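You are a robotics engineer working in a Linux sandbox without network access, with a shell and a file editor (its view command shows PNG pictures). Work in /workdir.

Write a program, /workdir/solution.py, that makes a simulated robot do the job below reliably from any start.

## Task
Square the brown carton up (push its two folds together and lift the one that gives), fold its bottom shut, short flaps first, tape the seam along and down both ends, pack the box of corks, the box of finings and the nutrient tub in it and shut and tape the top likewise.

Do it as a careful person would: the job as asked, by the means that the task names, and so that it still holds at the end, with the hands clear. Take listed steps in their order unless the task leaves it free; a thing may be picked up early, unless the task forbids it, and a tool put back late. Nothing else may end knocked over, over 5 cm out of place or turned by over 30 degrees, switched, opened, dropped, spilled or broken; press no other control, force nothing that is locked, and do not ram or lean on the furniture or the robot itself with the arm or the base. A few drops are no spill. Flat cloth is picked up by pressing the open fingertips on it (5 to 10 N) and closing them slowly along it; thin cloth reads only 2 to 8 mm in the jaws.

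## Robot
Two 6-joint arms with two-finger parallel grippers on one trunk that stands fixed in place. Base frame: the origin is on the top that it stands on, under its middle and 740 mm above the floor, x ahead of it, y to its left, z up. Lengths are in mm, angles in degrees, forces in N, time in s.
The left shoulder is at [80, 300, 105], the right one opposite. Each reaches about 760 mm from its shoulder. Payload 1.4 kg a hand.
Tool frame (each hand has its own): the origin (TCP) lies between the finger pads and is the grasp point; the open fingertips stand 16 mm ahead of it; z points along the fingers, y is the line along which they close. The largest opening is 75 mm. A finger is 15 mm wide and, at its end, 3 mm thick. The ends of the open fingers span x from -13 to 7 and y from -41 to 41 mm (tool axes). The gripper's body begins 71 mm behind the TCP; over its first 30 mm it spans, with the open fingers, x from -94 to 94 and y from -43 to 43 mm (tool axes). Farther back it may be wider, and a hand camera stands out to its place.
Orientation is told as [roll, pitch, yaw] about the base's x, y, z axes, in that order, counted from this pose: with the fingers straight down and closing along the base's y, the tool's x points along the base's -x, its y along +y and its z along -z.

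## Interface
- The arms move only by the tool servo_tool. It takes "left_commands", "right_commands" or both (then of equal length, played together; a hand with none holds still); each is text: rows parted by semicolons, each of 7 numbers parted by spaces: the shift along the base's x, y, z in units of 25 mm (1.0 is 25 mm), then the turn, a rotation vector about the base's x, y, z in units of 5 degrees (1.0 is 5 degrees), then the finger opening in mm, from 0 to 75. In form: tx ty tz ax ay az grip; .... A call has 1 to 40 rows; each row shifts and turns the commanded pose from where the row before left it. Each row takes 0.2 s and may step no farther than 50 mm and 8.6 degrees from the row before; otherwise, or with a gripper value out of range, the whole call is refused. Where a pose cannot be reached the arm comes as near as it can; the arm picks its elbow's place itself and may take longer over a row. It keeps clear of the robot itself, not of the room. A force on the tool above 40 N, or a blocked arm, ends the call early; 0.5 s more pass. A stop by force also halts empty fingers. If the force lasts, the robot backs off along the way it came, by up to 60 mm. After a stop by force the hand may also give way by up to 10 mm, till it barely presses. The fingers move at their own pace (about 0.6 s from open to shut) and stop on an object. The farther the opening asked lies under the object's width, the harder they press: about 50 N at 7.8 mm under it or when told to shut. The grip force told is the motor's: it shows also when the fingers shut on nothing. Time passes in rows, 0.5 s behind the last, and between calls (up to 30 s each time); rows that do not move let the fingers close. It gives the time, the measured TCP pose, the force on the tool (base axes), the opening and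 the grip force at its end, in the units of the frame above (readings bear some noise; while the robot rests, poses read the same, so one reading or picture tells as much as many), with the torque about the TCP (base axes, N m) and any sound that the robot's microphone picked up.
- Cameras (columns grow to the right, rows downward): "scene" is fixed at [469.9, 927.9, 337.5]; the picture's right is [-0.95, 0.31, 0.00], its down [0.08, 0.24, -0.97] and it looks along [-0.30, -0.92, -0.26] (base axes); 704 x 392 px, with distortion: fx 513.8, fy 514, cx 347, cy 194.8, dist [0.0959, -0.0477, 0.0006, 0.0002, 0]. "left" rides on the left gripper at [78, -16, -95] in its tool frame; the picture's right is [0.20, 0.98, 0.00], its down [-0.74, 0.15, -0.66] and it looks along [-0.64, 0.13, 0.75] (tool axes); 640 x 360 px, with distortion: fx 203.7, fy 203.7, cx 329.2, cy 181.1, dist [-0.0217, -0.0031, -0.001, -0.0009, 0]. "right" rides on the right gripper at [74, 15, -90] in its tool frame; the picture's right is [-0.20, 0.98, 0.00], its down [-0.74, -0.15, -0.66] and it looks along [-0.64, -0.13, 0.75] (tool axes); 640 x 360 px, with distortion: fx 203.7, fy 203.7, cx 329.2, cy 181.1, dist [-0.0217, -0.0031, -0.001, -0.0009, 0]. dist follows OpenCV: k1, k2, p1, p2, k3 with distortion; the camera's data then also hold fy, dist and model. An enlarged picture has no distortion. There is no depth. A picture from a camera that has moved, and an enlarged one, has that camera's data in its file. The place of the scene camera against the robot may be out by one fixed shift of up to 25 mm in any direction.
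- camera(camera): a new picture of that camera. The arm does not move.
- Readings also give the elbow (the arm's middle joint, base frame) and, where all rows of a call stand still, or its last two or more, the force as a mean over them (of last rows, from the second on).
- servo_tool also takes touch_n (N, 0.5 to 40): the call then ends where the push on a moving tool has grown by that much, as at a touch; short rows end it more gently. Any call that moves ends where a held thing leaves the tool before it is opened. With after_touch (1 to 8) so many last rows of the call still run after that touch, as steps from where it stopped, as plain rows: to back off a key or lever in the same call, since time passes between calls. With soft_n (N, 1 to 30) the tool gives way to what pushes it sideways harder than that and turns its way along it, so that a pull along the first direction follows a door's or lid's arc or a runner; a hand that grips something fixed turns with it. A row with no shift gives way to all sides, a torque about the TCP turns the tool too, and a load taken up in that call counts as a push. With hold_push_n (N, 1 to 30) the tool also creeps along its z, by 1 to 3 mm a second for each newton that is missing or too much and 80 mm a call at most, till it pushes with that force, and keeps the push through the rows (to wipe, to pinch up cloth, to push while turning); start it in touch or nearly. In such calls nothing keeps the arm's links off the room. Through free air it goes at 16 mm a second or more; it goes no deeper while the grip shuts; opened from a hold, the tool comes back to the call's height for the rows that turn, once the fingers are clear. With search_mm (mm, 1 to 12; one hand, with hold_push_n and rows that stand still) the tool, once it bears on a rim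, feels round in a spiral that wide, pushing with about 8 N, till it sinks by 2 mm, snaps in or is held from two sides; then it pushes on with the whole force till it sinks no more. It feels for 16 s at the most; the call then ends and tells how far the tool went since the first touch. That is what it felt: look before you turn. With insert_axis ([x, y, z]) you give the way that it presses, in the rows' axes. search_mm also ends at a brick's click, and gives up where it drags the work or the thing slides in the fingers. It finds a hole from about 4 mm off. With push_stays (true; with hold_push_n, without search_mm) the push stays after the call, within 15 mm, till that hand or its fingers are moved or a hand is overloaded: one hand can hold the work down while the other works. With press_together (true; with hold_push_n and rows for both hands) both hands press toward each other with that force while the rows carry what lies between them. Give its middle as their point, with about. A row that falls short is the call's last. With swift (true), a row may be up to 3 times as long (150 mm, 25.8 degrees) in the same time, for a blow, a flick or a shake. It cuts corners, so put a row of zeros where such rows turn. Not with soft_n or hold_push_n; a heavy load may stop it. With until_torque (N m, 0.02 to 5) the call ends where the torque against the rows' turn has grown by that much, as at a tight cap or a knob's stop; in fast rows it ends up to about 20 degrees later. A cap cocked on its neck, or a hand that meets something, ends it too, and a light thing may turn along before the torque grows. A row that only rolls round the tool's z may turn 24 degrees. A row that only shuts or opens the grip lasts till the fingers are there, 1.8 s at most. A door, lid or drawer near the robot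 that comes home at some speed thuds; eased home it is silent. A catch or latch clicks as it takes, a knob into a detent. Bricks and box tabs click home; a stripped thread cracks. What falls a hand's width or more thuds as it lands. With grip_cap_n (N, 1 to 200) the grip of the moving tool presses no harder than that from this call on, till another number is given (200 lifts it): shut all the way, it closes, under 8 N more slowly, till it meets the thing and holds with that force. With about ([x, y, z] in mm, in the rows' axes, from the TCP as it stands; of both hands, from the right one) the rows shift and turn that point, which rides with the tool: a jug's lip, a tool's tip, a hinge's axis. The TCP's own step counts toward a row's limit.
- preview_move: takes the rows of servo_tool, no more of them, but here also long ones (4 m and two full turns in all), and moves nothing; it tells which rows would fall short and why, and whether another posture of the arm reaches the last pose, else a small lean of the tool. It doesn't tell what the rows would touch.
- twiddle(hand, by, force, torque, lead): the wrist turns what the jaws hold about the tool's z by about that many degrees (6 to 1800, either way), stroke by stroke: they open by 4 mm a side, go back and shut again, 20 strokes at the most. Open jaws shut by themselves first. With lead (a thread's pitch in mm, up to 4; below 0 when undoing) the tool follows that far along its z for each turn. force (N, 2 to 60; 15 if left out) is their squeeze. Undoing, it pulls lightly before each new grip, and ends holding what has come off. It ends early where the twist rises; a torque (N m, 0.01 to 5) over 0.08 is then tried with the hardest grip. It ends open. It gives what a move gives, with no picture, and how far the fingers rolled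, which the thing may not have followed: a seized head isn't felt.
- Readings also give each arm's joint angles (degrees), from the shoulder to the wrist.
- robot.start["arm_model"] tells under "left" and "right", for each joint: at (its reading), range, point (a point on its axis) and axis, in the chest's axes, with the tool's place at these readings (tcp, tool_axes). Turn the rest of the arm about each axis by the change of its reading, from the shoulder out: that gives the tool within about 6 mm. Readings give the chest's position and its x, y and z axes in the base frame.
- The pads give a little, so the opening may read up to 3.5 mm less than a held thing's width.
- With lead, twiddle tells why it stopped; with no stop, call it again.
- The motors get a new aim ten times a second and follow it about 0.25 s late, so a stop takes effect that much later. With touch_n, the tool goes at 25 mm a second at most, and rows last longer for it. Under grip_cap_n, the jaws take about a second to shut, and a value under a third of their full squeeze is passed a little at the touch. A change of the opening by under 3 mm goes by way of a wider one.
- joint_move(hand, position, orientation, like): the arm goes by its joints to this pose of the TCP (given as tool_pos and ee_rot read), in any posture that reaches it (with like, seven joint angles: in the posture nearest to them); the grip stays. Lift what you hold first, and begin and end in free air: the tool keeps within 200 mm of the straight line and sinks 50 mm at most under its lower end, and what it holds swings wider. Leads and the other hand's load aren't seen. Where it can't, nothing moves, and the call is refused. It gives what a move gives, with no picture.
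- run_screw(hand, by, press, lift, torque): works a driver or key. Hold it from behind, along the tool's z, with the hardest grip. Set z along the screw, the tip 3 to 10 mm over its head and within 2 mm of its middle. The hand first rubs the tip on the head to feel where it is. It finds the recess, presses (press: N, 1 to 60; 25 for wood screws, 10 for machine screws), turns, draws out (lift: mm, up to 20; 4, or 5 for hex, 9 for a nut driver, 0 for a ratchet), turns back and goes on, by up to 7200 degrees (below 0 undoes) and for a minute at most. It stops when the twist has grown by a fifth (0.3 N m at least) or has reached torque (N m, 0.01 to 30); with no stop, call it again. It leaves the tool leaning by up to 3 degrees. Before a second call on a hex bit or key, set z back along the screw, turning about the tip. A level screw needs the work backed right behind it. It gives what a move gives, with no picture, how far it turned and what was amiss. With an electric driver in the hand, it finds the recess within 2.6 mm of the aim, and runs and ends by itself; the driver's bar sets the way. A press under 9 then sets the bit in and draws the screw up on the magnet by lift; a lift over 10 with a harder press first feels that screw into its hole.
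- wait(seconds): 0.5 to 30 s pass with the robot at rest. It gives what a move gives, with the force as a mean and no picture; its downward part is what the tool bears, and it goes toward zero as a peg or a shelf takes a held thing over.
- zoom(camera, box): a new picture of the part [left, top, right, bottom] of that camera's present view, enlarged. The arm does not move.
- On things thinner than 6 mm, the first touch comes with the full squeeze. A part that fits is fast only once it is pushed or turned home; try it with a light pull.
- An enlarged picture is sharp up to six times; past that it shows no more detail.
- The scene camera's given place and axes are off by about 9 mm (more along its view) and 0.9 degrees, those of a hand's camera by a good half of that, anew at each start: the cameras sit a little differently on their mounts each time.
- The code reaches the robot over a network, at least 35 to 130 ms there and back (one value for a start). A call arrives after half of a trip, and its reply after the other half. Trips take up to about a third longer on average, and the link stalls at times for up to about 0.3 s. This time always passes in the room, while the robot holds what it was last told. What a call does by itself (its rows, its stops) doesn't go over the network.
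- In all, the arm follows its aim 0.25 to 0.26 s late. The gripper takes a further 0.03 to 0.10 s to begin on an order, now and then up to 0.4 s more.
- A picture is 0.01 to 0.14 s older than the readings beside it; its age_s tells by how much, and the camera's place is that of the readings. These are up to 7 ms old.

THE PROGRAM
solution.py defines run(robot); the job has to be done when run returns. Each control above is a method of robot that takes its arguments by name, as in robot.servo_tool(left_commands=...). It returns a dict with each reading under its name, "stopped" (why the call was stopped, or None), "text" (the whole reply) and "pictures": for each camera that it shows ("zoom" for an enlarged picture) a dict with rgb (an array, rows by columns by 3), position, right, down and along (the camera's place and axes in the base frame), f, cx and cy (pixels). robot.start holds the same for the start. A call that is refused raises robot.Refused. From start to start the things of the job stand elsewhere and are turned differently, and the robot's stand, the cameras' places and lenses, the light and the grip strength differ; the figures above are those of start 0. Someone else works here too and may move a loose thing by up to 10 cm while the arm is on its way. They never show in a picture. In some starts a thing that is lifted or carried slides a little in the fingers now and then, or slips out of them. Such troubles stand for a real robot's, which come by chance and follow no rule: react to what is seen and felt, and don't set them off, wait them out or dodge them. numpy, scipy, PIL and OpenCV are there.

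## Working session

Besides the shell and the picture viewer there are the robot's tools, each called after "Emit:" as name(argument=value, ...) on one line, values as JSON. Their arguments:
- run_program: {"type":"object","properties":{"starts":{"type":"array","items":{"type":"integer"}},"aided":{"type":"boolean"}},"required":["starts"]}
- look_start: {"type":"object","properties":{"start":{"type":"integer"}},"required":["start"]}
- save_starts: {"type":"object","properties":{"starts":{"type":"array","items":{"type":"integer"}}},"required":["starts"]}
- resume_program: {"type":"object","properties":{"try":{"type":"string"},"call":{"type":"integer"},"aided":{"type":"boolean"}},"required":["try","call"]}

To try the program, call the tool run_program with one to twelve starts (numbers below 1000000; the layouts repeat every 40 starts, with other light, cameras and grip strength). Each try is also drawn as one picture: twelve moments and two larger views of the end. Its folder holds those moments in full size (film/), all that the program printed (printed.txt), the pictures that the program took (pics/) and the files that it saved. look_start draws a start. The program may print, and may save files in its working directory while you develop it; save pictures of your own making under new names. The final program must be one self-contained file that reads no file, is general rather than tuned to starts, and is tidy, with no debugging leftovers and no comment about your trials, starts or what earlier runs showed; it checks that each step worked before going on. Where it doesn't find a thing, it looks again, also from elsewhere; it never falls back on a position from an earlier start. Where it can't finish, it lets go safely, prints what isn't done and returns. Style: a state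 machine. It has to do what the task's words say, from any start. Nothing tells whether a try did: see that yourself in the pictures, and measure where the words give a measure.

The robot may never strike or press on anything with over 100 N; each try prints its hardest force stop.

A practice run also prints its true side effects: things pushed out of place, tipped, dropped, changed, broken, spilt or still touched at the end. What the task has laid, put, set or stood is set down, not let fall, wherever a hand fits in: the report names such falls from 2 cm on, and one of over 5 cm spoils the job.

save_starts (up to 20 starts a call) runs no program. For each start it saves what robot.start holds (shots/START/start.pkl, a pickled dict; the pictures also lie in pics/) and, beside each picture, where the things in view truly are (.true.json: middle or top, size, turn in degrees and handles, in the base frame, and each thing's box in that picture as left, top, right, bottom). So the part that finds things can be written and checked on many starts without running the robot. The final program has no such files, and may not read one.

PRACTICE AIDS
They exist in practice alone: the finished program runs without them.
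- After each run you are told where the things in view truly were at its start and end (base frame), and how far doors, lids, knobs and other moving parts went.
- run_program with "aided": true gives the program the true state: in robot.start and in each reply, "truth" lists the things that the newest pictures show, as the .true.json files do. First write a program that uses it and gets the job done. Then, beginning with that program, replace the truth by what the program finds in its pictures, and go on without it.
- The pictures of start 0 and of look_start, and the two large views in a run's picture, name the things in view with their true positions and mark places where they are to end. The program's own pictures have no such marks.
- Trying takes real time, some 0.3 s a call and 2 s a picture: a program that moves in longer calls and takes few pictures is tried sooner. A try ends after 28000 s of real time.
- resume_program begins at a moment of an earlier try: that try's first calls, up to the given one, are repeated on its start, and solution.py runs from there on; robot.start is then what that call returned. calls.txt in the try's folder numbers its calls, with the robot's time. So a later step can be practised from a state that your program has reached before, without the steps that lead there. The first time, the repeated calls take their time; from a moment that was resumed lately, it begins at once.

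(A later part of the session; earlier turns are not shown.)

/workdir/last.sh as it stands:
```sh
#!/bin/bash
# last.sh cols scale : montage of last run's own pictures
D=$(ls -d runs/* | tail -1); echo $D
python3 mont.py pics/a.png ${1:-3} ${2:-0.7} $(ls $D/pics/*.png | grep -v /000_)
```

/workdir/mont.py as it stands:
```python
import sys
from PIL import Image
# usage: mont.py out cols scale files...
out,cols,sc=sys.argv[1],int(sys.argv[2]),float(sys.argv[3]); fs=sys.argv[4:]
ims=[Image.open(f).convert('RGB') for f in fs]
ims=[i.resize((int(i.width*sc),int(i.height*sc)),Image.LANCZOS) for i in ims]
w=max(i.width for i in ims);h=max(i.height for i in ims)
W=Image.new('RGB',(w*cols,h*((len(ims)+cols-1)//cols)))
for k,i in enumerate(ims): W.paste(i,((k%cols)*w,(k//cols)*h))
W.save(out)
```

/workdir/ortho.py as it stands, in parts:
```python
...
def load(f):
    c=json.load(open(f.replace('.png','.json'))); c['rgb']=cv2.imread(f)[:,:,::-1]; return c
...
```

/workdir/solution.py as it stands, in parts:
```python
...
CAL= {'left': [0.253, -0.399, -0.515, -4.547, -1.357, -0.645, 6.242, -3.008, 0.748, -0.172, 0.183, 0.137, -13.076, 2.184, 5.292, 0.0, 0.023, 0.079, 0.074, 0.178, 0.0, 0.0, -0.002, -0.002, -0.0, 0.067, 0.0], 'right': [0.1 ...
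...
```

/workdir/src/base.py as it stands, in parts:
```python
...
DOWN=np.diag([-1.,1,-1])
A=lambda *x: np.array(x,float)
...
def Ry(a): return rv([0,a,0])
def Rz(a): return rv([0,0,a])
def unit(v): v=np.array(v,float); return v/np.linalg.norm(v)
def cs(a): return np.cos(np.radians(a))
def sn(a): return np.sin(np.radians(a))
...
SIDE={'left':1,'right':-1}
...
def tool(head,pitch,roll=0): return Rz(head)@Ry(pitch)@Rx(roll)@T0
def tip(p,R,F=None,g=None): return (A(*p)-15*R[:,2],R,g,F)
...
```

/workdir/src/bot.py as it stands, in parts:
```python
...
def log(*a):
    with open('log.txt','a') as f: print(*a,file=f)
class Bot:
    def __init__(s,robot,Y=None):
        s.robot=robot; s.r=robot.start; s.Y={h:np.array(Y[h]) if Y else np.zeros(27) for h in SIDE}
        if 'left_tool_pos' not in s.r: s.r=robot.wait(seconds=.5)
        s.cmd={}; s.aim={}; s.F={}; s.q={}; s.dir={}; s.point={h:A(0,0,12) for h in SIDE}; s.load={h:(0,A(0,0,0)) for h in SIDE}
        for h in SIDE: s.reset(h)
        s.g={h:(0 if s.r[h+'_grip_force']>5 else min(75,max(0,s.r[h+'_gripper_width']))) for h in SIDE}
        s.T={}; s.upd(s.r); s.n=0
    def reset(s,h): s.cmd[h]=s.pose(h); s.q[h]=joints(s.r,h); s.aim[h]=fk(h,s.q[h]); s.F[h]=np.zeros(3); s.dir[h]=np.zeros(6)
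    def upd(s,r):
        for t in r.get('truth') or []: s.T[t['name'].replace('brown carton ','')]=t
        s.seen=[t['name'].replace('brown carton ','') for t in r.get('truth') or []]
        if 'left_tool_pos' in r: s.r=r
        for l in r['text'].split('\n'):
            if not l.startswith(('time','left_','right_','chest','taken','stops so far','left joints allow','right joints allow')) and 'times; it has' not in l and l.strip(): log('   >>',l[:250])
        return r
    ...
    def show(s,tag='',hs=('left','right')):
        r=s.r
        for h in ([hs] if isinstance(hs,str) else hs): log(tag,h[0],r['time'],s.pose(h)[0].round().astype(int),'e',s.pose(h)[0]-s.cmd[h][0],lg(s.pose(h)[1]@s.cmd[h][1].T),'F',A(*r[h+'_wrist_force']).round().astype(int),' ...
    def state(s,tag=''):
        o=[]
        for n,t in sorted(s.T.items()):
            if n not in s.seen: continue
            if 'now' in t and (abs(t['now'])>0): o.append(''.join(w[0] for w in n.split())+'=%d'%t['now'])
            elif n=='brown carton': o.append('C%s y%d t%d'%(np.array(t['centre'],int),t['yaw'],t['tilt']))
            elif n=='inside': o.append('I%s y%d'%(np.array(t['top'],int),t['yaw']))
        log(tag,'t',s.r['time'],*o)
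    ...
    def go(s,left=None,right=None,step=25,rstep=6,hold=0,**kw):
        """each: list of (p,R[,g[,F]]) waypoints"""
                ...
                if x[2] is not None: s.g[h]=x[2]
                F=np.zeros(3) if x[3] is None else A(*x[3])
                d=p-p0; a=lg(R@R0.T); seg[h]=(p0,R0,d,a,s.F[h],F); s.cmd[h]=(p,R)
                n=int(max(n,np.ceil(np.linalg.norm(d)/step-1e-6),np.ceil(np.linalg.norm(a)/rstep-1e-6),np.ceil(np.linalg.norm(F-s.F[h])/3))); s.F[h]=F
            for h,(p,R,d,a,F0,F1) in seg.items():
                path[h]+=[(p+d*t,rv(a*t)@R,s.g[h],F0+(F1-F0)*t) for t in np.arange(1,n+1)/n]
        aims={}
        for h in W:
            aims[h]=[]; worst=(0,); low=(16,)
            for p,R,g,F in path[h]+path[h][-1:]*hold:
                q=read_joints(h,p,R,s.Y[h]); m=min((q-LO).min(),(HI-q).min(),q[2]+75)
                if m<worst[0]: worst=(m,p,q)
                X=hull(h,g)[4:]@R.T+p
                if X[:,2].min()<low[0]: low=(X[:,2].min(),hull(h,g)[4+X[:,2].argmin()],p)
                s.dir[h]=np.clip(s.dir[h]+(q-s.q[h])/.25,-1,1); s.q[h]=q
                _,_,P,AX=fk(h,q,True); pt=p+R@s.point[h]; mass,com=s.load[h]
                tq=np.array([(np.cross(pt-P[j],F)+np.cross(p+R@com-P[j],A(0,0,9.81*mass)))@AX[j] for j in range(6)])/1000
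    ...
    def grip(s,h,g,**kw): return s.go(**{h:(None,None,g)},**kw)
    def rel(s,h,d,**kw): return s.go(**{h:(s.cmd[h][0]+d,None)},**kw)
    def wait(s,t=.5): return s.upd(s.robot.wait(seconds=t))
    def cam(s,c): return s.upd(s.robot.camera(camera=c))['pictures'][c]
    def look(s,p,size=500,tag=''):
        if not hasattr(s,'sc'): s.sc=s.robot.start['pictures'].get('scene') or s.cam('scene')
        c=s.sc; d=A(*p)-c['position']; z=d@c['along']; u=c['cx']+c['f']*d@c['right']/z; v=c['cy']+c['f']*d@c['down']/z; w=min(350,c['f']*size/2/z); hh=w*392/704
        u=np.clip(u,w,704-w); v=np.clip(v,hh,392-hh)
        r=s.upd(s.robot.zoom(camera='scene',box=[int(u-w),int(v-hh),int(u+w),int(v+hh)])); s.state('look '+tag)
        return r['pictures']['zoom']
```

View /workdir/pics/a.png

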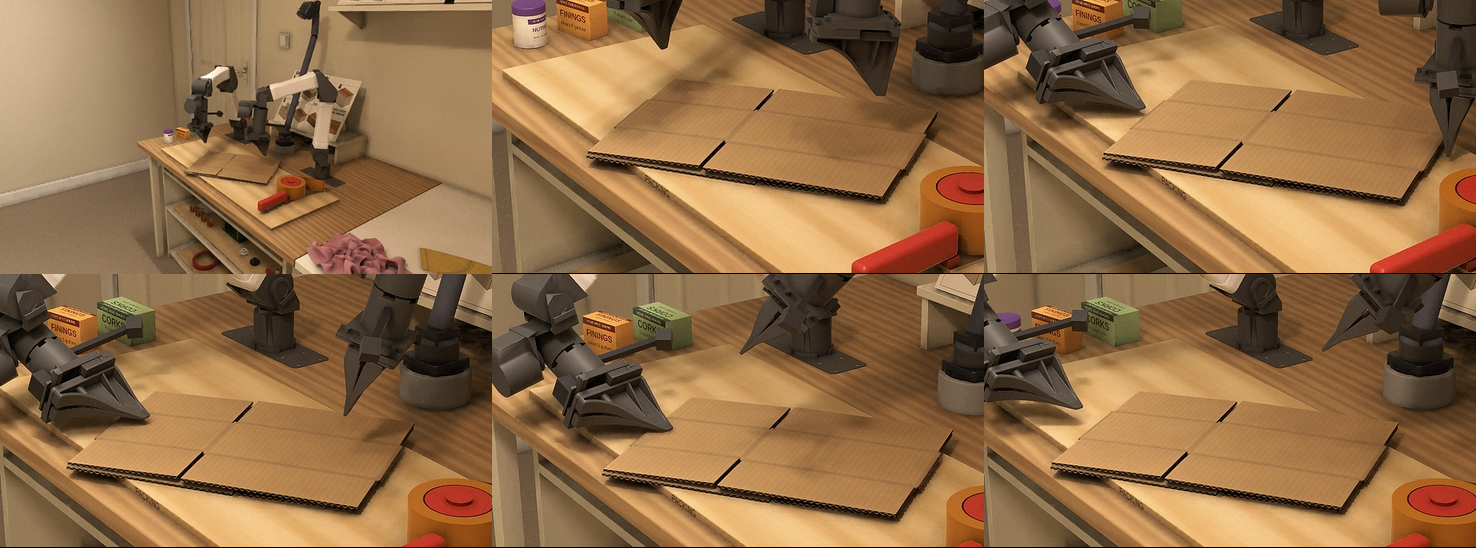

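```bash
cd /workdir && python3 - <<'E'
s=open('src/bot.py').read()
s=s.replace("""        s.T={}; s.upd(s.r); s.n=0
""","""        s.T={}; s.n=-1; s.hist={}; s.mem={}
        if 'scene' in robot.start['pictures']: s.sc={k:v for k,v in robot.start['pictures']['scene'].items() if k!='rgb'}
        if STATE: s.__dict__.update(pickle.loads(STATE)); s.n-=1
        s.upd(robot.start)
    def save(s):
        s.hist[s.n]=pickle.dumps({**{k:v for k,v in s.__dict__.items() if k not in ('robot','hist','r')},'r':{k:v for k,v in s.r.items() if k not in ('pictures','truth')}})
        pickle.dump(s.hist,open('state.pkl','wb'))
    def mark(s,tag): s.save(); log('== call',s.n,tag)
""")
s=s.replace("        if 'left_tool_pos' not in s.r: s.r=robot.wait(seconds=.5)\n","        if STATE: s.r=pickle.loads(STATE)['r']\n")
s=s.replace("    def upd(s,r):\n","    def upd(s,r):\n        s.n+=1\n")
s=s.replace("s.state('look '+tag)","s.state('look '+tag); s.mark(tag)")
open('src/bot.py','w').write(s)
E
cat > mk.sh <<'E'
#!/bin/bash
# mk.sh START [RUNNUMBER CALL] < experiment : builds solution.py with cached calibration (CAL) and saved Bot state (at b.look/b.mark)
{ cat src/base.py src/calib.py src/bot.py src/steps.py; python3 -c "
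import json,pickle
print('CAL=',json.load(open('cal.json')).get('$1'))
print('STATE=',pickle.load(open('runs/$2_start$1/state.pkl','rb'))[int('$3')] if '$2' else None)"; cat; } > solution.py; python3 -m py_compile solution.py
E
cat > src/steps.py <<'E'
def park(b):
    for n,dst in (('nutrient tub',(400,-480)),('box of finings',(320,-480)),('box of corks',(230,-480))):
        t=b.T[n]; p=A(*t['centre']); R=Rz(-90 if 'tub' in n else t['yaw']%180-180)@DOWN; p[2]+=8
        b.go(right=[(p+A(0,0,90),R,75),(p,R)],step=35,rstep=8); b.grip('right',0,grip_cap_n=20)
        d=A(*dst,p[2]-12); b.go(right=[(p+A(0,0,90),R),(d+A(0,0,100),R),(d,R)],step=40); b.grip('right',75,grip_cap_n=200); b.rel('right',A(0,0,100))
def drag(b,C,y0,C1,y1):
    at=lambda t,v: C+(C1-C)*t+Rz(y0+(y1-y0)*t-90)@A(*v)
    L=lambda t,z,F=None: tip(at(t,(30,220,z)),tool(-25,85),F,0); Rr=lambda t,z,F=None: tip(at(t,(0,-70,z)),tool(25,85),F,0)
    b.go(left=L(0,60),right=Rr(0,60),step=40); b.go(left=L(0,11),right=Rr(0,8),step=15); F=A(0,0,-4)
    b.go(left=L(0,11,F),right=Rr(0,8,F))
    b.go(left=[L(t,11,F) for t in (.25,.5,.75,1)],right=[Rr(t,8,F) for t in (.25,.5,.75,1)],step=12); b.show('dragged')
    b.go(left=L(1,80),right=Rr(1,80)); b.look(C1,600)
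def square(b):
    t=b.T['brown carton']; C=A(*t['centre'][:2],12); yaw=t['yaw']; Q=Rz(yaw-90); W=lambda *v: C+Q@A(*v)
    RR=tool(100,35,90); RL=lambda pt: tool(yaw-180,pt,90)
    b.go(left=tip(W(0,280,80),RL(90),None,0),right=tip(W(0,-130,80),RR),rstep=8)
    b.go(left=tip(W(0,280,-1),RL(90)),right=tip(W(0,-125,-1),RR),step=15,hold=1); b.show('down')
    for f,z in ((2,-2),(10,0),(10,8),(10,16),(10,24),(10,34)):
        b.go(right=tip(W(0,-114,0),RR,Q@A(0,f,-2)),left=tip(W(0,265,z),RL(90),Q@A(0,-f,0)),step=5); b.show('lift'); b.state()
    b.look(W(0,60,60),600)
    for a,pt in ((25,90),(45,75),(65,60),(90,45),(115,45),(135,50)):
        b.go(left=tip(W(0,114+145*cs(a)+7*sn(a),145*sn(a)+3-7*cs(a)),RL(pt),Q@A(0,-6*cs(a/2),0)),right=tip(W(0,-114,0),RR,Q@A(0,6*cs(a/2),-2)),step=10); b.show('arc%d'%a); b.state()
    b.look(W(0,0,60),600)
    b.go(left=[tip(W(0,125+150*cs(a),150*sn(a)-5),RL(45)) for a in (115,90,70)],right=tip(W(0,-150,15),RR),step=15); b.look(W(0,60,60),600)
E
sed -i 's/low=(16,)/low=(12,)/' src/bot.py
./mk.sh 11 <<'E'
def run(robot):
    b=Bot(robot,CAL); park(b); b.mark('parked'); drag(b,A(348,-25,12),89,A(340,-60,12),125); square(b)
E
```

```text
(no output)
```

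Emit:
run_program(starts=[11], aided=true)

```text
start 11: the program ran to its end; ended at 81 s after 39 calls; force stops 0; side effects: parcel right is still touched; picture: runs/019_start11/film.png
truly, at the start (base frame, mm): brown carton middle [348.0, -25.0, 14.0], turned 89.0 degrees; box of corks middle [232.0, -215.0, 37.0], turned -86.0 degrees; brown carton inside top [392.0, -26.0, 91.0], turned 89.0 degrees; box of finings middle [322.0, -229.0, 40.0], turned 103.0 degrees; nutrient tub middle [421.0, -181.0, 44.0], turned -148.0 degrees; red tape gun middle [329.0, 363.0, 41.0], turned -176.0 degrees; brown carton right bottom flap middle [435.0, 159.0, 16.0], turned to -0.0 degrees (shut 90.0, open 0.0); brown carton right wall middle [350.0, 160.0, 16.0], turned to 2.0 degrees (shut 90.0, open 0.0); brown carton back wall middle [350.0, 125.0, 23.0], turned to 178.0 degrees (shut 90.0, open 0.0); brown carton back bottom flap middle [438.0, 124.0, 23.0], turned to 0.0 degrees (shut 90.0, open 0.0); brown carton back top flap middle [261.0, 126.0, 23.0], turned to 0.0 degrees (shut 90.0, open 0.0); brown carton left bottom flap middle [432.0, -61.0, 20.0], turned to 0.0 degrees (shut 90.0, open 0.0); brown carton left wall middle [347.0, -60.0, 20.0], turned to 2.0 degrees (shut 90.0, open 0.0); packing board middle [329.0, 50.0, 6.0], turned 89.0 degrees; brown carton left top flap middle [262.0, -59.0, 20.0], turned to 0.0 degrees (shut 90.0, open 0.0); brown carton front bottom flap middle [436.0, -26.0, 14.0], turned to 0.0 degrees (shut 90.0, open 0.0)
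truly, at the end (base frame, mm): brown carton middle [369.0, -79.0, 36.0], turned 118.0 degrees; box of corks middle [256.0, -240.0, 36.0], turned -104.0 degrees; brown carton inside top [416.0, -71.0, 111.0], turned 118.0 degrees; box of finings middle [308.0, -479.0, 28.0], turned 104.0 degrees; nutrient tub middle [394.0, -480.0, 32.0], turned -148.0 degrees; brown carton left wall middle [395.0, -127.0, 68.0], turned to 31.2 degrees (shut 90.0, open 0.0); brown carton right wall middle [292.0, 66.0, 109.0], turned to 31.2 degrees (shut 90.0, open 0.0); brown carton left top flap middle [320.0, -167.0, 68.0], turned to 0.0 degrees (shut 90.0, open 0.0); brown carton back wall middle [318.0, 18.0, 141.0], turned to 148.8 degrees (shut 90.0, open 0.0); brown carton left bottom flap middle [470.0, -87.0, 68.0], turned to 0.0 degrees (shut 90.0, open 0.0); brown carton right bottom flap middle [367.0, 106.0, 109.0], turned to -0.0 degrees (shut 90.0, open 0.0); brown carton back top flap middle [239.0, -24.0, 141.0], turned to 0.0 degrees (shut 90.0, open 0.0); brown carton front top flap middle [291.0, -121.0, 36.0], turned to 0.2 degrees (shut 90.0, open 0.0); brown carton back bottom flap middle [396.0, 59.0, 141.0], turned to 0.0 degrees (shut 90.0, open 0.0); brown carton front bottom flap middle [448.0, -37.0, 36.0], turned to 0.1 degrees (shut 90.0, open 0.0); packing board middle [329.0, 50.0, 6.0], turned 89.0 degrees
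truly, parts that move: brown carton right bottom flap turns from 90 (shut) to 0 (open) degrees: -0 at the start, -0 to -0 on the way, -0 at the end; brown carton right wall turns from 90 (shut) to 0 (open) degrees: 2 at the start, 2 to 31.2 on the way, 31.2 at the end; brown carton back wall turns from 90 (shut) to 0 (open) degrees: 178 at the start, 148.8 to 178 on the way, 148.8 at the end; brown carton back bottom flap turns from 90 (shut) to 0 (open) degrees: 0 at the start, 0 to 0 on the way, 0 at the end; brown carton back top flap turns from 90 (shut) to 0 (open) degrees: 0 at the start, 0 to 0 on the way, 0 at the end; brown carton left bottom flap turns from 90 (shut) to 0 (open) degrees: 0 at the start, 0 to 0 on the way, 0 at the end; brown carton left wall turns from 90 (shut) to 0 (open) degrees: 2 at the start, 2 to 31.2 on the way, 31.2 at the end; brown carton left top flap turns from 90 (shut) to 0 (open) degrees: 0 at the start, 0 to 0 on the way, 0 at the end
```

```bash
cd /workdir && D=$(./last.sh 2 0.7); cut -c1-260 $D/log.txt
```

```text
   >> stopped in row 9 (right hand): the held thing left the tool; the commanded pose is now the measured one
IK! right -12.031881511929 [ 233.9 -365.4  235.7] [-33.5 -10.5  -2.6 100.    0.8  52.7]
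== call 15 parked
IK! right -9.989707453814617 [ 239.7 -351.2  227.8] [-28.4 -11.3  -0.   98.    0.8  51.9]
dragged l 46.1 [255 144  43] e [18.2  6.   4.6] [ 1.1 -4.5 -0.1] F [5 2 7] w 0.0
dragged r 46.1 [ 376 -114   35] e [-3.1  4.  -0.2] [-0.2  0.6 -1.6] F [-3 -1  4] w 0.0
look  t 47.4 bw=178 C[350 -43  14] y117 t0 fbf=0 ftf=0 I[389 -23  91] y117 lw=2 rw=2
== call 21 
down l 53.9 [219 210  30] e [-3.9  4.   3.9] [ 1.1  1.  -0.1] F [-3 -1 10] w 0.0
down r 53.9 [ 407 -162   20] e [-2.1  4.7  0.8] [-0.8  2.4 -1.2] F [1 0 2] w 0.0
lift l 55.3 [228 196  30] e [-1.7  3.2  5. ] [1.1 0.2 0.8] F [-3  3  4] w 0.0
lift r 55.3 [ 399 -150   22] e [-5.   6.8  1. ] [-0.2  2.6 -0.5] F [ 4 -2  1] w 0.0
 t 55.3 bw=178 C[347 -37  14] y117 t0 fbf=0 ftf=0 I[386 -17  91] y117 lw=2 rw=2
lift l 56.5 [227 193  30] e [-2.9 -0.1  2.7] [0.2 0.5 0.8] F [-5 10 -1] w 0.0
lift r 56.5 [ 398 -148   22] e [-5.7  8.7  1.8] [ 0.   2.9 -0.7] F [ 8 -8  1] w 0.0
 t 56.5 bw=178 C[347 -37  14] y117 t0 fbf=0 ftf=0 I[386 -17  91] y117 lw=2 rw=2
lift l 57.5 [227 193  36] e [-2.7 -0.3  0.6] [0.2 0.5 0.8] F [-5 10 -3] w 0.0
lift r 57.5 [ 398 -148   22] e [-5.7  8.7  1.8] [ 0.   2.9 -0.7] F [ 8 -9  1] w 0.0
 t 57.5 bw=178 C[347 -37  16] y117 t1 fbf=0 ftf=0 I[387 -18  92] y117 lw=2 rw=2
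lift l 58.6 [228 192  44] e [-2.1 -0.8  1.3] [0.1 0.4 0.7] F [-5  9 -3] w 0.0
lift r 58.6 [ 399 -148   23] e [-5.2  8.7  2.2] [ 0.   2.7 -0.7] F [  7 -10   2] w 0.0
 t 58.6 bw=178 C[347 -37  18] y117 t2 fbf=0 ftf=0 I[388 -20  95] y117 lw=2 rw=2
lift l 59.6 [228 192  54] e [-2.  -1.4  2.5] [-0.3 -0.   0.6] F [-5 10 -2] w 0.0
lift r 59.6 [ 399 -148   23] e [-5.2  8.7  2.2] [ 0.   2.7 -0.7] F [  7 -10   1] w 0.0
 t 59.6 bw=178 C[347 -38  21] y117 t4 fbf=0 ftf=0 I[389 -22  97] y117 lw=2 rw=2
lift l 60.6 [228 191  63] e [-1.4 -2.   1.9] [-0.2  0.1  0.6] F [-4 10 -1] w 0.0
lift r 60.6 [ 398 -148   23] e [-5.7  8.7  1.9] [ 0.   2.8 -0.7] F [  7 -10   1] w 0.0
 t 60.6 bw=178 C[347 -38  24] y117 t5 fbf=0 ftf=0 I[390 -24 100] y117 lw=2 rw=2
look  t 60.6 bw=178 C[347 -38  24] y117 t5 fbf=0 ftf=0 I[390 -24 100] y117 lw=2 rw=2
== call 30 
arc25 l 62.0 [231 189  84] e [-6.1 10.8 -0.6] [2.6 1.6 0.7] F [-5 10 -2] w 0.0
arc25 r 62.0 [ 399 -149   22] e [-4.8  7.8  1.7] [-0.2  2.7 -0.8] F [ 5 -8  2] w 0.0
 t 62.0 bw=178 C[348 -39  30] y117 t9 fbf=0 ftf=0 I[393 -28 106] y117 lw=2 rw=2
arc45 l 63.6 [233 182 123] e [-14.4  23.8  -4.4] [5.3 2.7 1.5] F [-6  9  1] w 0.0
arc45 r 63.6 [ 399 -150   22] e [-5.   7.   1.2] [-0.3  2.8 -0.9] F [ 5 -7  2] w 0.0
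 t 63.6 bw=178 C[349 -41  42] y117 t15 fbf=0 ftf=0 I[398 -38 116] y117 lw=2 rw=2
arc65 l 65.2 [234 176 136] e [-30.2  50.4 -20.1] [11.6  7.   4.5] F [-8 13  6] w 0.0
arc65 r 65.2 [ 400 -151   22] e [-3.9  5.7  1.3] [-0.4  2.5 -1.1] F [ 6 -8  2] w 0.0
 t 65.2 bw=178 C[350 -44  46] y117 t17 fbf=0 ftf=0 I[400 -43 119] y117 lw=2 rw=2
   >> stopped in row 6 (left hand): the arm was blocked (hand on something outside); the commanded pose is now the measured one
arc90 l 67.4 [235 171 103] e [0. 0. 0.] [0. 0. 0.] F [ 1  2 -2] w 0.0
arc90 r 67.4 [ 410 -166   22] e [0. 0. 0.] [0. 0. 0.] F [ 0 -1  0] w 0.0
 t 67.4 bw=177 C[357 -57  36] y118 t12 fbf=0 ftf=0 I[404 -49 111] y118 lw=2 rw=2
   >> stopped in row 17 (left hand): the arm was blocked (hand on something outside); the commanded pose is now the measured one
arc115 l 71.2 [228 151  80] e [0. 0. 0.] [0. 0. 0.] F [1 1 0] w 0.0
arc115 r 71.2 [ 423 -177   23] e [0. 0. 0.] [0. 0. 0.] F [ 1 -2  1] w 0.0
 t 71.2 bw=177 C[365 -70  29] y122 t8 fbf=0 ftf=0 I[408 -55 105] y122 lw=2 rw=2
   >> stopped in row 18 (left hand): the arm was blocked (hand on something outside); the commanded pose is now the measured one
arc135 l 75.5 [223 137  62] e [0. 0. 0.] [0. 0. 0.] F [1 0 1] w 0.0
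arc135 r 75.5 [ 431 -183   23] e [0. 0. 0.] [0. 0. 0.] F [ 1 -3  2] w 0.0
 t 75.5 bw=173 C[369 -77  20] y125 t3 ftf=0 I[408 -56  97] y125 lw=7 rw=7
look  t 75.5 bw=173 C[368 -77  20] y125 t3 ftf=0 I[407 -55  96] y125 lw=7 rw=7
== call 37 
look  t 80.5 bw=148 C[369 -79  36] y118 t12 fbf=0 ftf=0 I[416 -71 111] y118 lw=31 rw=31
== call 39 
```

View /workdir/pics/a.png

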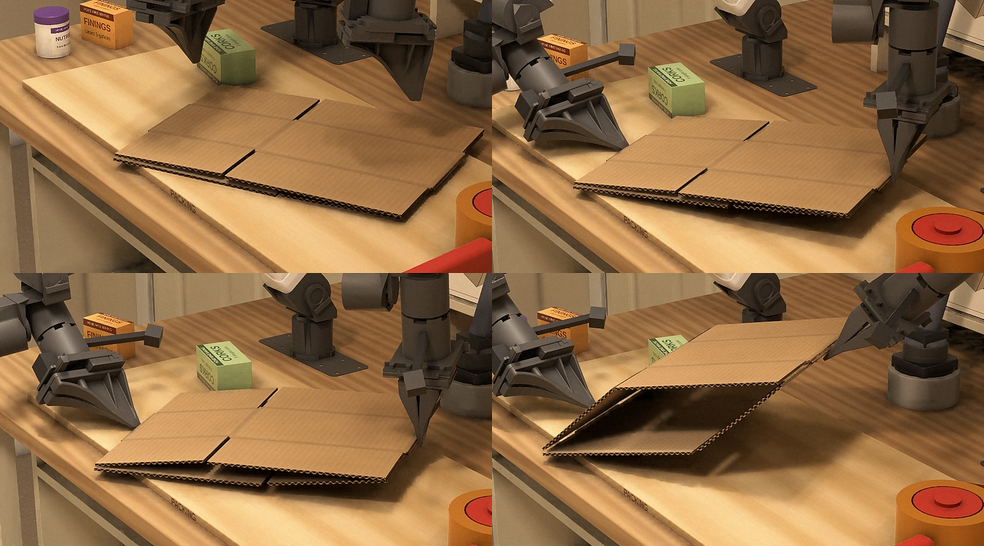

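```bash
cd /workdir && cat > src/steps.py <<'E'
def park(b,only=None):
    for n,dst in (('nutrient tub',(400,-480)),('box of finings',(320,-480)),('box of corks',(230,-480))):
        if only and only not in n: continue
        t=b.T[n]; p=A(*t['centre']); R=Rz(-90 if 'tub' in n else t['yaw']%180-180)@DOWN; p[2]+=8
        b.go(right=[(p+A(0,0,90),R,75),(p,R)],step=35,rstep=8); b.grip('right',0,grip_cap_n=20)
        d=A(*dst,p[2]-12); b.go(right=[(p+A(0,0,90),R),(d+A(0,0,100),R),(d,R)],step=25); b.grip('right',75,grip_cap_n=200); b.rel('right',A(0,0,100))
def drag(b,C1,y1):
    t=b.T['brown carton']; C=A(*t['centre'][:2],12); y0=t['yaw']
    at=lambda t,v: C+(C1-C)*t+Rz(y0+(y1-y0)*t-90)@A(*v)
    def both(t,z,n=0,f=0): return {h:tip(at(t,v)+A(0,0,z),tool(-25*SIDE[h],85),A(0,0,-n)+f*unit(at(t+.01,v)-at(t,v)),0) for h,v in (('left',(30,220,11)),('right',(0,-70,8)))}
    b.go(**both(0,50),step=40); b.go(**both(0,0),step=15); b.go(**both(0,0,6))
    w=[both(t,0,6,3) for t in (.1,.25,.5,.75,1)]+[both(1,0,6,3)]*2+[both(1,0),both(1,15),both(1,70)]
    b.go(**{h:[x[h] for x in w] for h in SIDE},step=14); b.look(C1,600)
def square(b):
    t=b.T['brown carton']; C=A(*t['centre'][:2],12); yaw=t['yaw']; Q=Rz(yaw-90); W=lambda *v: C+Q@A(*v)
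    RR=tool(100,35,90); RL=lambda pt: tool(yaw-180,pt)
    b.go(left=tip(W(0,280,50),RL(60),None,60),right=tip(W(0,-130,60),RR),rstep=8)
    b.go(left=tip(W(0,280,1),RL(60)),right=tip(W(0,-125,-1),RR),step=15,hold=1); b.show('down')
    def arc(a,f,pt=58): return dict(right=tip(W(0,-113,0),RR,Q@A(0,f,-3)),left=tip(W(0,119+150*cs(a)+2*sn(a),150*sn(a)-4-6*sn(a)),RL(pt),Q@A(0,-f,0)))
    for a,f in ((2,3),(2.5,8),(3,13),(3.5,18),(4.5,22),(7,25),(12,25),(18,20),(28,14),(45,9)):
        b.go(**arc(a,f),step=6); b.show('lift'); b.state()
    b.look(W(0,60,60),600)
    for a,pt in ((65,50),(90,45),(115,45),(133,45)):
        b.go(**arc(a,4,pt),step=10); b.show('arc%d'%a); b.state()
    b.look(W(0,0,60),600)
    b.go(left=[tip(W(0,125+150*cs(a),150*sn(a)-5),RL(45)) for a in (115,90,70)],right=tip(W(0,-150,15),RR),step=15); b.look(W(0,60,60),600)
E
./mk.sh 11 019 15 <<'E'
def run(robot):
    b=Bot(robot,CAL); b.cam('scene'); park(b,'corks'); b.mark('parked'); drag(b,A(375,-40,12),121); square(b)
E
```

```text
(no output)
```

Emit:
resume_program(try="019_start11", call=15, aided=true)

```text
start 11: the program ran to its end; ended at 87 s after 31 calls; force stops 0; side effects: none; picture: runs/020_start11/film.png
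truly, at the start (base frame, mm): brown carton middle [348.0, -25.0, 14.0], turned 89.0 degrees; box of corks middle [232.0, -215.0, 37.0], turned -86.0 degrees; brown carton inside top [392.0, -26.0, 91.0], turned 89.0 degrees; box of finings middle [322.0, -229.0, 40.0], turned 103.0 degrees; nutrient tub middle [421.0, -181.0, 44.0], turned -148.0 degrees; red tape gun middle [329.0, 363.0, 41.0], turned -176.0 degrees; brown carton right bottom flap middle [435.0, 159.0, 16.0], turned to -0.0 degrees (shut 90.0, open 0.0); brown carton right wall middle [350.0, 160.0, 16.0], turned to 2.0 degrees (shut 90.0, open 0.0); brown carton back wall middle [350.0, 125.0, 23.0], turned to 178.0 degrees (shut 90.0, open 0.0); brown carton back bottom flap middle [438.0, 124.0, 23.0], turned to 0.0 degrees (shut 90.0, open 0.0); brown carton back top flap middle [261.0, 126.0, 23.0], turned to 0.0 degrees (shut 90.0, open 0.0); brown carton left bottom flap middle [432.0, -61.0, 20.0], turned to 0.0 degrees (shut 90.0, open 0.0); brown carton left wall middle [347.0, -60.0, 20.0], turned to 2.0 degrees (shut 90.0, open 0.0); packing board middle [329.0, 50.0, 6.0], turned 89.0 degrees; brown carton left top flap middle [262.0, -59.0, 20.0], turned to 0.0 degrees (shut 90.0, open 0.0); brown carton front bottom flap middle [436.0, -26.0, 14.0], turned to 0.0 degrees (shut 90.0, open 0.0)
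truly, at the end (base frame, mm): brown carton middle [399.0, -22.0, 14.0], turned 125.0 degrees; box of corks middle [222.0, -473.0, 25.0], turned -88.0 degrees; brown carton inside top [436.0, 4.0, 91.0], turned 125.0 degrees; box of finings middle [308.0, -479.0, 28.0], turned 104.0 degrees; nutrient tub middle [394.0, -480.0, 32.0], turned -148.0 degrees; brown carton left wall middle [454.0, -102.0, 90.0], turned to 78.6 degrees (shut 90.0, open 0.0); brown carton right wall middle [327.0, 83.0, 89.0], turned to 78.6 degrees (shut 90.0, open 0.0); brown carton left top flap middle [384.0, -149.0, 89.0], turned to 1.1 degrees (shut 90.0, open 0.0); brown carton right top flap middle [257.0, 35.0, 89.0], turned to 0.0 degrees (shut 90.0, open 0.0); brown carton left bottom flap middle [524.0, -53.0, 90.0], turned to 0.0 degrees (shut 90.0, open 0.0); brown carton right bottom flap middle [397.0, 131.0, 89.0], turned to 0.0 degrees (shut 90.0, open 0.0); brown carton back wall middle [382.0, 3.0, 165.0], turned to 101.4 degrees (shut 90.0, open 0.0); brown carton back top flap middle [309.0, -48.0, 165.0], turned to -1.3 degrees (shut 90.0, open 0.0); packing board middle [329.0, 50.0, 6.0], turned 89.0 degrees; brown carton front top flap middle [326.0, -72.0, 14.0], turned to 0.1 degrees (shut 90.0, open 0.0); brown carton back bottom flap middle [456.0, 53.0, 165.0], turned to 0.0 degrees (shut 90.0, open 0.0)
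truly, parts that move: brown carton right bottom flap turns from 90 (shut) to 0 (open) degrees: -0 at the start, -0 to -0 on the way, 0 at the end; brown carton right wall turns from 90 (shut) to 0 (open) degrees: 2 at the start, 2 to 135 on the way, 78.6 at the end; brown carton back wall turns from 90 (shut) to 0 (open) degrees: 178 at the start, 45 to 178 on the way, 101.4 at the end; brown carton back bottom flap turns from 90 (shut) to 0 (open) degrees: 0 at the start, 0 to 0 on the way, 0 at the end; brown carton back top flap turns from 90 (shut) to 0 (open) degrees: 0 at the start, -4.8 to 0 on the way, -1.3 at the end; brown carton left bottom flap turns from 90 (shut) to 0 (open) degrees: 0 at the start, 0 to 0 on the way, 0 at the end; brown carton left wall turns from 90 (shut) to 0 (open) degrees: 2 at the start, 2 to 135 on the way, 78.6 at the end; brown carton left top flap turns from 90 (shut) to 0 (open) degrees: 0 at the start, 0 to 8.7 on the way, 1.1 at the end
```

```bash
cd /workdir && D=$(./last.sh 3 0.7); cut -c1-260 $D/log.txt
```

```text
IK! right -8.878894906076582 [ 236.2 -340.   218.7] [-26.7 -14.1   4.4  96.9   0.9  59.1]
== call 21 parked
look  t 59.1 bw=178 C[396 -24  14] y125 t0 ftf=0 I[432   2  91] y125 lw=2 rw=2
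== call 26 
down l 63.3 [231 210  31] e [ 0.1 -1.2  4.8] [-0.2 -0.1 -0.6] F [-1  2  8] w 59.7
down r 63.3 [ 467 -134   19] e [-3.2  4.2 -0.4] [-0.1  2.7 -1.1] F [0 0 2] w 0.0
lift l 64.6 [236 200  31] e [-1.2 -2.8  4.8] [-0.6  0.2 -0.3] F [-4  7  9] w 59.7
lift r 64.6 [ 462 -127   21] e [-1.4  2.1  0. ] [-0.5  1.7 -1.1] F [ 7 -5  4] w 0.0
 t 64.6 bw=178 C[394 -23  14] y125 t0 fbf=0 ftf=0 I[430   3  91] y125 lw=2 rw=2
lift l 65.6 [236 199  31] e [-1.2 -4.1  4.5] [-1.   0.  -0.5] F [-7  8  3] w 59.7
lift r 65.6 [ 460 -125   21] e [-3.   3.8  0.4] [-0.4  2.1 -0.9] F [ 9 -9  2] w 0.0
 t 65.6 bw=178 C[394 -23  14] y125 t0 fbf=0 ftf=0 I[430   3  91] y125 lw=2 rw=2
lift l 66.7 [236 198  33] e [-1.2 -5.3  4.4] [-1.2  0.2 -0.5] F [-9 12 -3] w 59.7
lift r 66.7 [ 459 -123   22] e [-3.6  5.5  1. ] [-0.2  2.2 -0.8] F [ 10 -13   3] w 0.0
 t 66.7 bw=178 C[394 -23  14] y125 t0 fbf=0 ftf=0 I[430   3  91] y125 lw=2 rw=2
lift l 67.7 [236 196  34] e [-1.  -6.8  5. ] [-1.6  0.2 -0.5] F [-11  15  -3] w 59.7
lift r 67.7 [ 458 -121   22] e [-4.6  7.2  1.1] [ 0.   2.3 -0.6] F [  6 -16   1] w 0.0
 t 67.7 bw=177 C[394 -23  14] y125 t0 fbf=0 ftf=0 I[430   3  91] y125 lw=2 rw=2
lift l 68.7 [237 195  37] e [-0.7 -7.6  5.2] [-2.   0.1 -0.3] F [-12  17  -3] w 59.7
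lift r 68.7 [ 458 -120   22] e [-4.8  8.8  1.7] [ 0.1  2.3 -0.5] F [ 15 -21   2] w 0.0
 t 68.7 bw=177 C[394 -23  14] y125 t0 fbf=0 ftf=0 I[430   3  91] y125 lw=3 rw=3
lift l 69.7 [237 194  45] e [-0.3 -7.9  7.2] [-2.   0.5 -0.2] F [-15  22  -2] w 59.7
lift r 69.7 [ 457 -118   22] e [-5.8 10.3  1.7] [ 0.2  2.5 -0.4] F [ 12 -21   1] w 0.0
 t 69.7 bw=173 C[394 -22  14] y125 t0 fbf=0 ftf=0 I[431   3  91] y125 lw=6 rw=6
lift l 71.0 [240 193  61] e [ 0.9 -7.8  9.9] [-2.3 -0.4 -0.5] F [-16  21   0] w 59.7
lift r 71.0 [ 457 -118   22] e [-5.8 10.3  1.7] [ 0.2  2.5 -0.4] F [ 13 -22   1] w 0.0
 t 71.0 bw=167 C[394 -22  14] y125 t0 fbf=0 ftf=0 I[431   3  91] y125 lw=12 rw=12
lift l 72.2 [243 189  79] e [ 1.9 -8.1 14.1] [-2.6 -1.2 -0.4] F [-13  19   4] w 59.7
lift r 72.2 [ 459 -120   23] e [-4.4  8.6  2. ] [ 0.   2.  -0.4] F [ 10 -18   1] w 0.0
 t 72.2 bw=160 C[394 -22  14] y125 t0 fbf=0 ftf=0 I[431   3  91] y125 lw=20 rw=20
lift l 73.8 [250 181 104] e [ 3.2 -8.6 15.3] [-2.5 -1.2 -0.4] F [-10  15   5] w 59.7
lift r 73.8 [ 459 -122   22] e [-3.8  6.7  1.3] [-0.3  2.  -0.6] F [  5 -13   2] w 0.0
 t 73.8 bw=149 C[394 -22  14] y125 t0 fbf=0 ftf=0 I[431   3  91] y125 lw=30 rw=30
lift l 76.0 [277 146 150] e [ 15.8 -21.6  27.7] [-6.3 -4.7 -0.7] F [-5  6  4] w 59.7
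lift r 76.0 [ 460 -124   21] e [-2.9  4.8  0.4] [-0.5  1.8 -0.7] F [  6 -10   1] w 0.0
 t 76.0 bw=123 C[394 -22  14] y125 t0 fbf=0 ftf=0 I[431   3  91] y125 lw=56 rw=56
look  t 76.0 bw=123 C[394 -22  14] y125 t0 fbf=0 ftf=0 I[431   3  91] y125 lw=57 rw=57
== call 39 
arc65 l 77.8 [296 121 167] e [ 11.5 -14.1  16.9] [-4.  -3.7 -1.5] F [-3  4  0] w 59.7
arc65 r 77.8 [ 459 -122   20] e [-3.5  6.6 -0.1] [-0.7  1.7 -0.4] F [ 5 -4  1] w 0.0
 t 77.8 bw=106 C[392 -18  14] y125 t0 fbf=0 ftf=0 I[429   8  91] y125 lw=73 rw=73
arc90 l 79.8 [330  72 174] e [  9.  -12.2  11.1] [-2.8 -2.7 -0.8] F [-3  4 -1] w 59.7
arc90 r 79.8 [ 458 -119   20] e [-5.1  9.9 -0.1] [-0.7  1.6  0.1] F [ 4 -1  1] w 0.0
 t 79.8 bw=81 C[389 -14  15] y125 t1 fbf=0 ftf=0 I[426  12  92] y125 lw=98 rw=98
arc115 l 81.9 [365  28 156] e [ 8.2 -3.7  7.2] [-0.9 -2.1  0.4] F [-3  6 -1] w 59.7
arc115 r 81.9 [ 457 -118   20] e [-5.8 10.7 -0.2] [-0.5  1.4  0.4] F [ 2 -3  0] w 0.0
 t 81.9 btf=-2 bw=56 C[389  -9  18] y124 t2 ftf=0 I[427  18  93] y124 ltf=7 lw=123 rw=123
arc133 l 83.5 [381   7 141] e [ 1.2  7.2 16.6] [ 0.1 -1.1  0.1] F [-8 14  5] w 59.3
arc133 r 83.5 [ 464 -130   20] e [ 1.5 -1.8 -0.5] [ 0.1  0.2 -0.9] F [ 4 -9  0] w 0.0
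 t 83.5 btf=-4 bw=45 C[398 -12  21] y122 t4 ftf=0 I[433  16  97] y122 ltf=8 lw=135 rw=135
look  t 83.5 btf=-4 bw=45 C[398 -12  21] y122 t4 ftf=0 I[433  16  97] y122 ltf=8 lw=135 rw=135
== call 44 
look  t 86.8 btf=-1 bw=101 C[399 -22  14] y125 t0 ftf=0 I[436   4  91] y125 ltf=1 lw=78 rw=78
== call 46 
```

View /workdir/pics/a.png

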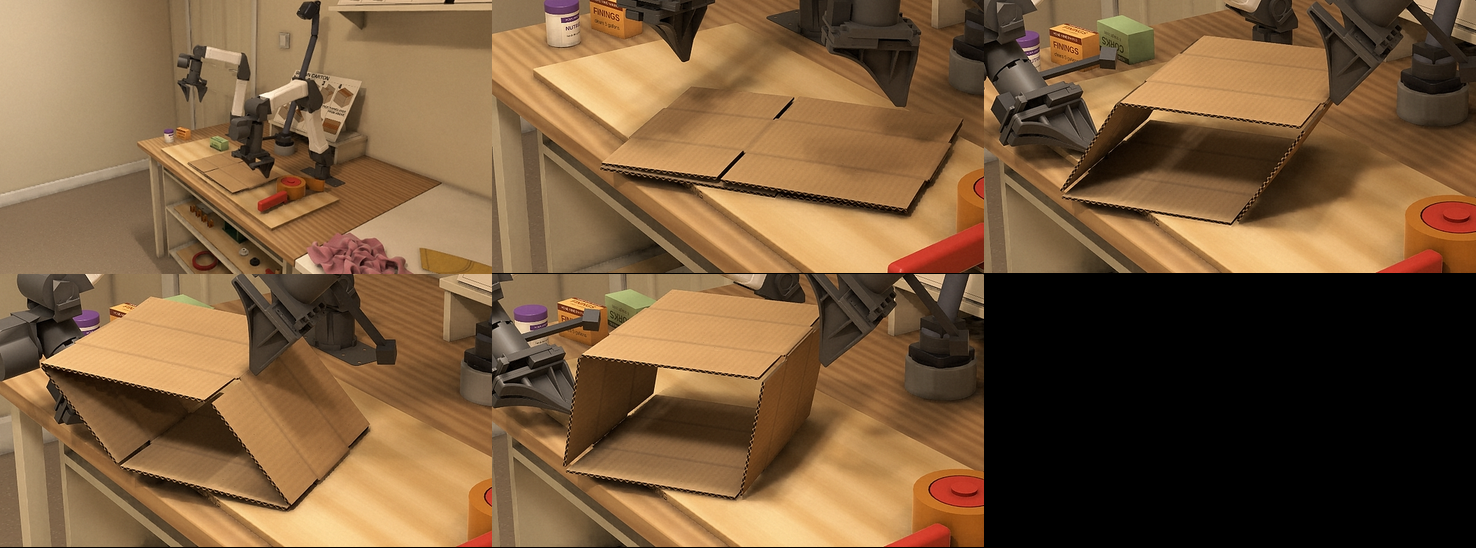

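```bash
cd /workdir && cat >> src/steps.py <<'E'
def stand(b,C1,psi):
    t=b.T['back wall']; yaw=b.T['brown carton']['yaw']; Q=Rz(yaw-90); p=A(*t['centre'])+Q@A(111,20,0); R=tool(yaw+90+56,0,-90)
    b.go(right=(A(380,-280,120),tool(40,70)),left=[(A(300,150,230),None),(p+Q@A(70,110,20),R,40)],step=35,rstep=8)
    b.go(left=[(p+Q@A(45,20,0),R),(p,R)],step=15); b.grip('left',0); b.show('grip','left'); b.look(p,600)
    Q1=Rz(psi+90)@Ry(-90); p1=C1+A(0,0,128)+Q1@A(111,20,77); w=[]
    for t in np.linspace(0,1,10):
        th=90*t; x=p+(p1-p)*t; x[2]=12+239*sn(th)+(p[2]-12)*cs(th)+8
        w.append((x,Rz(yaw-90+(psi+180-yaw)*t)@Ry(-th)@Q.T@R))
    b.load['left']=(.09,A(0,0,0))
    b.go(left=w[:6],step=15,rstep=5); b.show('mid','left'); b.look(p1-A(0,0,80),600)
    b.go(left=w[6:],step=15,rstep=5); b.show('up','left'); b.look(p1-A(0,0,80),600)
    b.load['left']=(0,A(0,0,0))
    b.go(left=(p1-A(0,0,2),None),step=5); b.show('set','left'); b.grip('left',50); b.rel('left',A(0,0,50)); b.look(p1-A(0,0,80),600)
E
./mk.sh 11 020 46 <<'E'
def run(robot):
    b=Bot(robot,CAL); stand(b,A(320,30,12),5); b.go(left=(A(330,260,200),tool(-30,50))); b.look((320,30,140),600)
    for n in b.seen: log(b.T[n]) if 'wall' in n or 'flap' in n else 0
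E
```

```text
(no output)
```

Emit:
resume_program(try="020_start11", call=46, aided=true)

```text
start 11: the program ran to its end; ended at 128 s after 15 calls; force stops 0; side effects: parcel back top is still touched; picture: runs/021_start11/film.png
truly, at the start (base frame, mm): brown carton middle [348.0, -25.0, 14.0], turned 89.0 degrees; box of corks middle [232.0, -215.0, 37.0], turned -86.0 degrees; brown carton inside top [392.0, -26.0, 91.0], turned 89.0 degrees; box of finings middle [322.0, -229.0, 40.0], turned 103.0 degrees; nutrient tub middle [421.0, -181.0, 44.0], turned -148.0 degrees; red tape gun middle [329.0, 363.0, 41.0], turned -176.0 degrees; brown carton right bottom flap middle [435.0, 159.0, 16.0], turned to -0.0 degrees (shut 90.0, open 0.0); brown carton right wall middle [350.0, 160.0, 16.0], turned to 2.0 degrees (shut 90.0, open 0.0); brown carton back wall middle [350.0, 125.0, 23.0], turned to 178.0 degrees (shut 90.0, open 0.0); brown carton back bottom flap middle [438.0, 124.0, 23.0], turned to 0.0 degrees (shut 90.0, open 0.0); brown carton back top flap middle [261.0, 126.0, 23.0], turned to 0.0 degrees (shut 90.0, open 0.0); brown carton left bottom flap middle [432.0, -61.0, 20.0], turned to 0.0 degrees (shut 90.0, open 0.0); brown carton left wall middle [347.0, -60.0, 20.0], turned to 2.0 degrees (shut 90.0, open 0.0); packing board middle [329.0, 50.0, 6.0], turned 89.0 degrees; brown carton left top flap middle [262.0, -59.0, 20.0], turned to 0.0 degrees (shut 90.0, open 0.0); brown carton front bottom flap middle [436.0, -26.0, 14.0], turned to 0.0 degrees (shut 90.0, open 0.0)
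truly, at the end (base frame, mm): brown carton middle [336.0, -146.0, 15.0], turned 175.0 degrees; box of corks middle [222.0, -473.0, 25.0], turned -88.0 degrees; brown carton inside top [339.0, -99.0, 91.0], turned 175.0 degrees; box of finings middle [308.0, -479.0, 28.0], turned 104.0 degrees; nutrient tub middle [394.0, -480.0, 32.0], turned -148.0 degrees; brown carton left top flap middle [407.0, -235.0, 87.0], turned to 1.4 degrees (shut 90.0, open 0.0); brown carton front top flap middle [329.0, -234.0, 17.0], turned to 0.1 degrees (shut 90.0, open 0.0); brown carton back top flap middle [264.0, -226.0, 156.0], turned to -0.6 degrees (shut 90.0, open 0.0); brown carton left wall middle [415.0, -150.0, 85.0], turned to 64.5 degrees (shut 90.0, open 0.0); brown carton back wall middle [272.0, -137.0, 154.0], turned to 115.5 degrees (shut 90.0, open 0.0); red tape gun middle [329.0, 363.0, 41.0], turned -176.0 degrees; brown carton right top flap middle [186.0, -217.0, 85.0], turned to 0.0 degrees (shut 90.0, open 0.0); brown carton left bottom flap middle [422.0, -66.0, 83.0], turned to 0.0 degrees (shut 90.0, open 0.0); brown carton right wall middle [192.0, -132.0, 84.0], turned to 64.5 degrees (shut 90.0, open 0.0); brown carton front bottom flap middle [343.0, -57.0, 14.0], turned to 1.2 degrees (shut 90.0, open 0.0); brown carton back bottom flap middle [279.0, -49.0, 151.0], turned to 1.1 degrees (shut 90.0, open 0.0)
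truly, parts that move: brown carton right bottom flap turns from 90 (shut) to 0 (open) degrees: -0 at the start, -0.6 to -0 on the way, -0.6 at the end; brown carton right wall turns from 90 (shut) to 0 (open) degrees: 2 at the start, 2 to 135 on the way, 64.5 at the end; brown carton back wall turns from 90 (shut) to 0 (open) degrees: 178 at the start, 45 to 178 on the way, 115.5 at the end; brown carton back bottom flap turns from 90 (shut) to 0 (open) degrees: 0 at the start, 0 to 8.3 on the way, 1.1 at the end; brown carton back top flap turns from 90 (shut) to 0 (open) degrees: 0 at the start, -4.8 to 0 on the way, -0.6 at the end; brown carton left bottom flap turns from 90 (shut) to 0 (open) degrees: 0 at the start, 0 to 0 on the way, 0 at the end; brown carton left wall turns from 90 (shut) to 0 (open) degrees: 2 at the start, 2 to 135 on the way, 64.5 at the end; brown carton left top flap turns from 90 (shut) to 0 (open) degrees: 0 at the start, 0 to 8.7 on the way, 1.4 at the end
```

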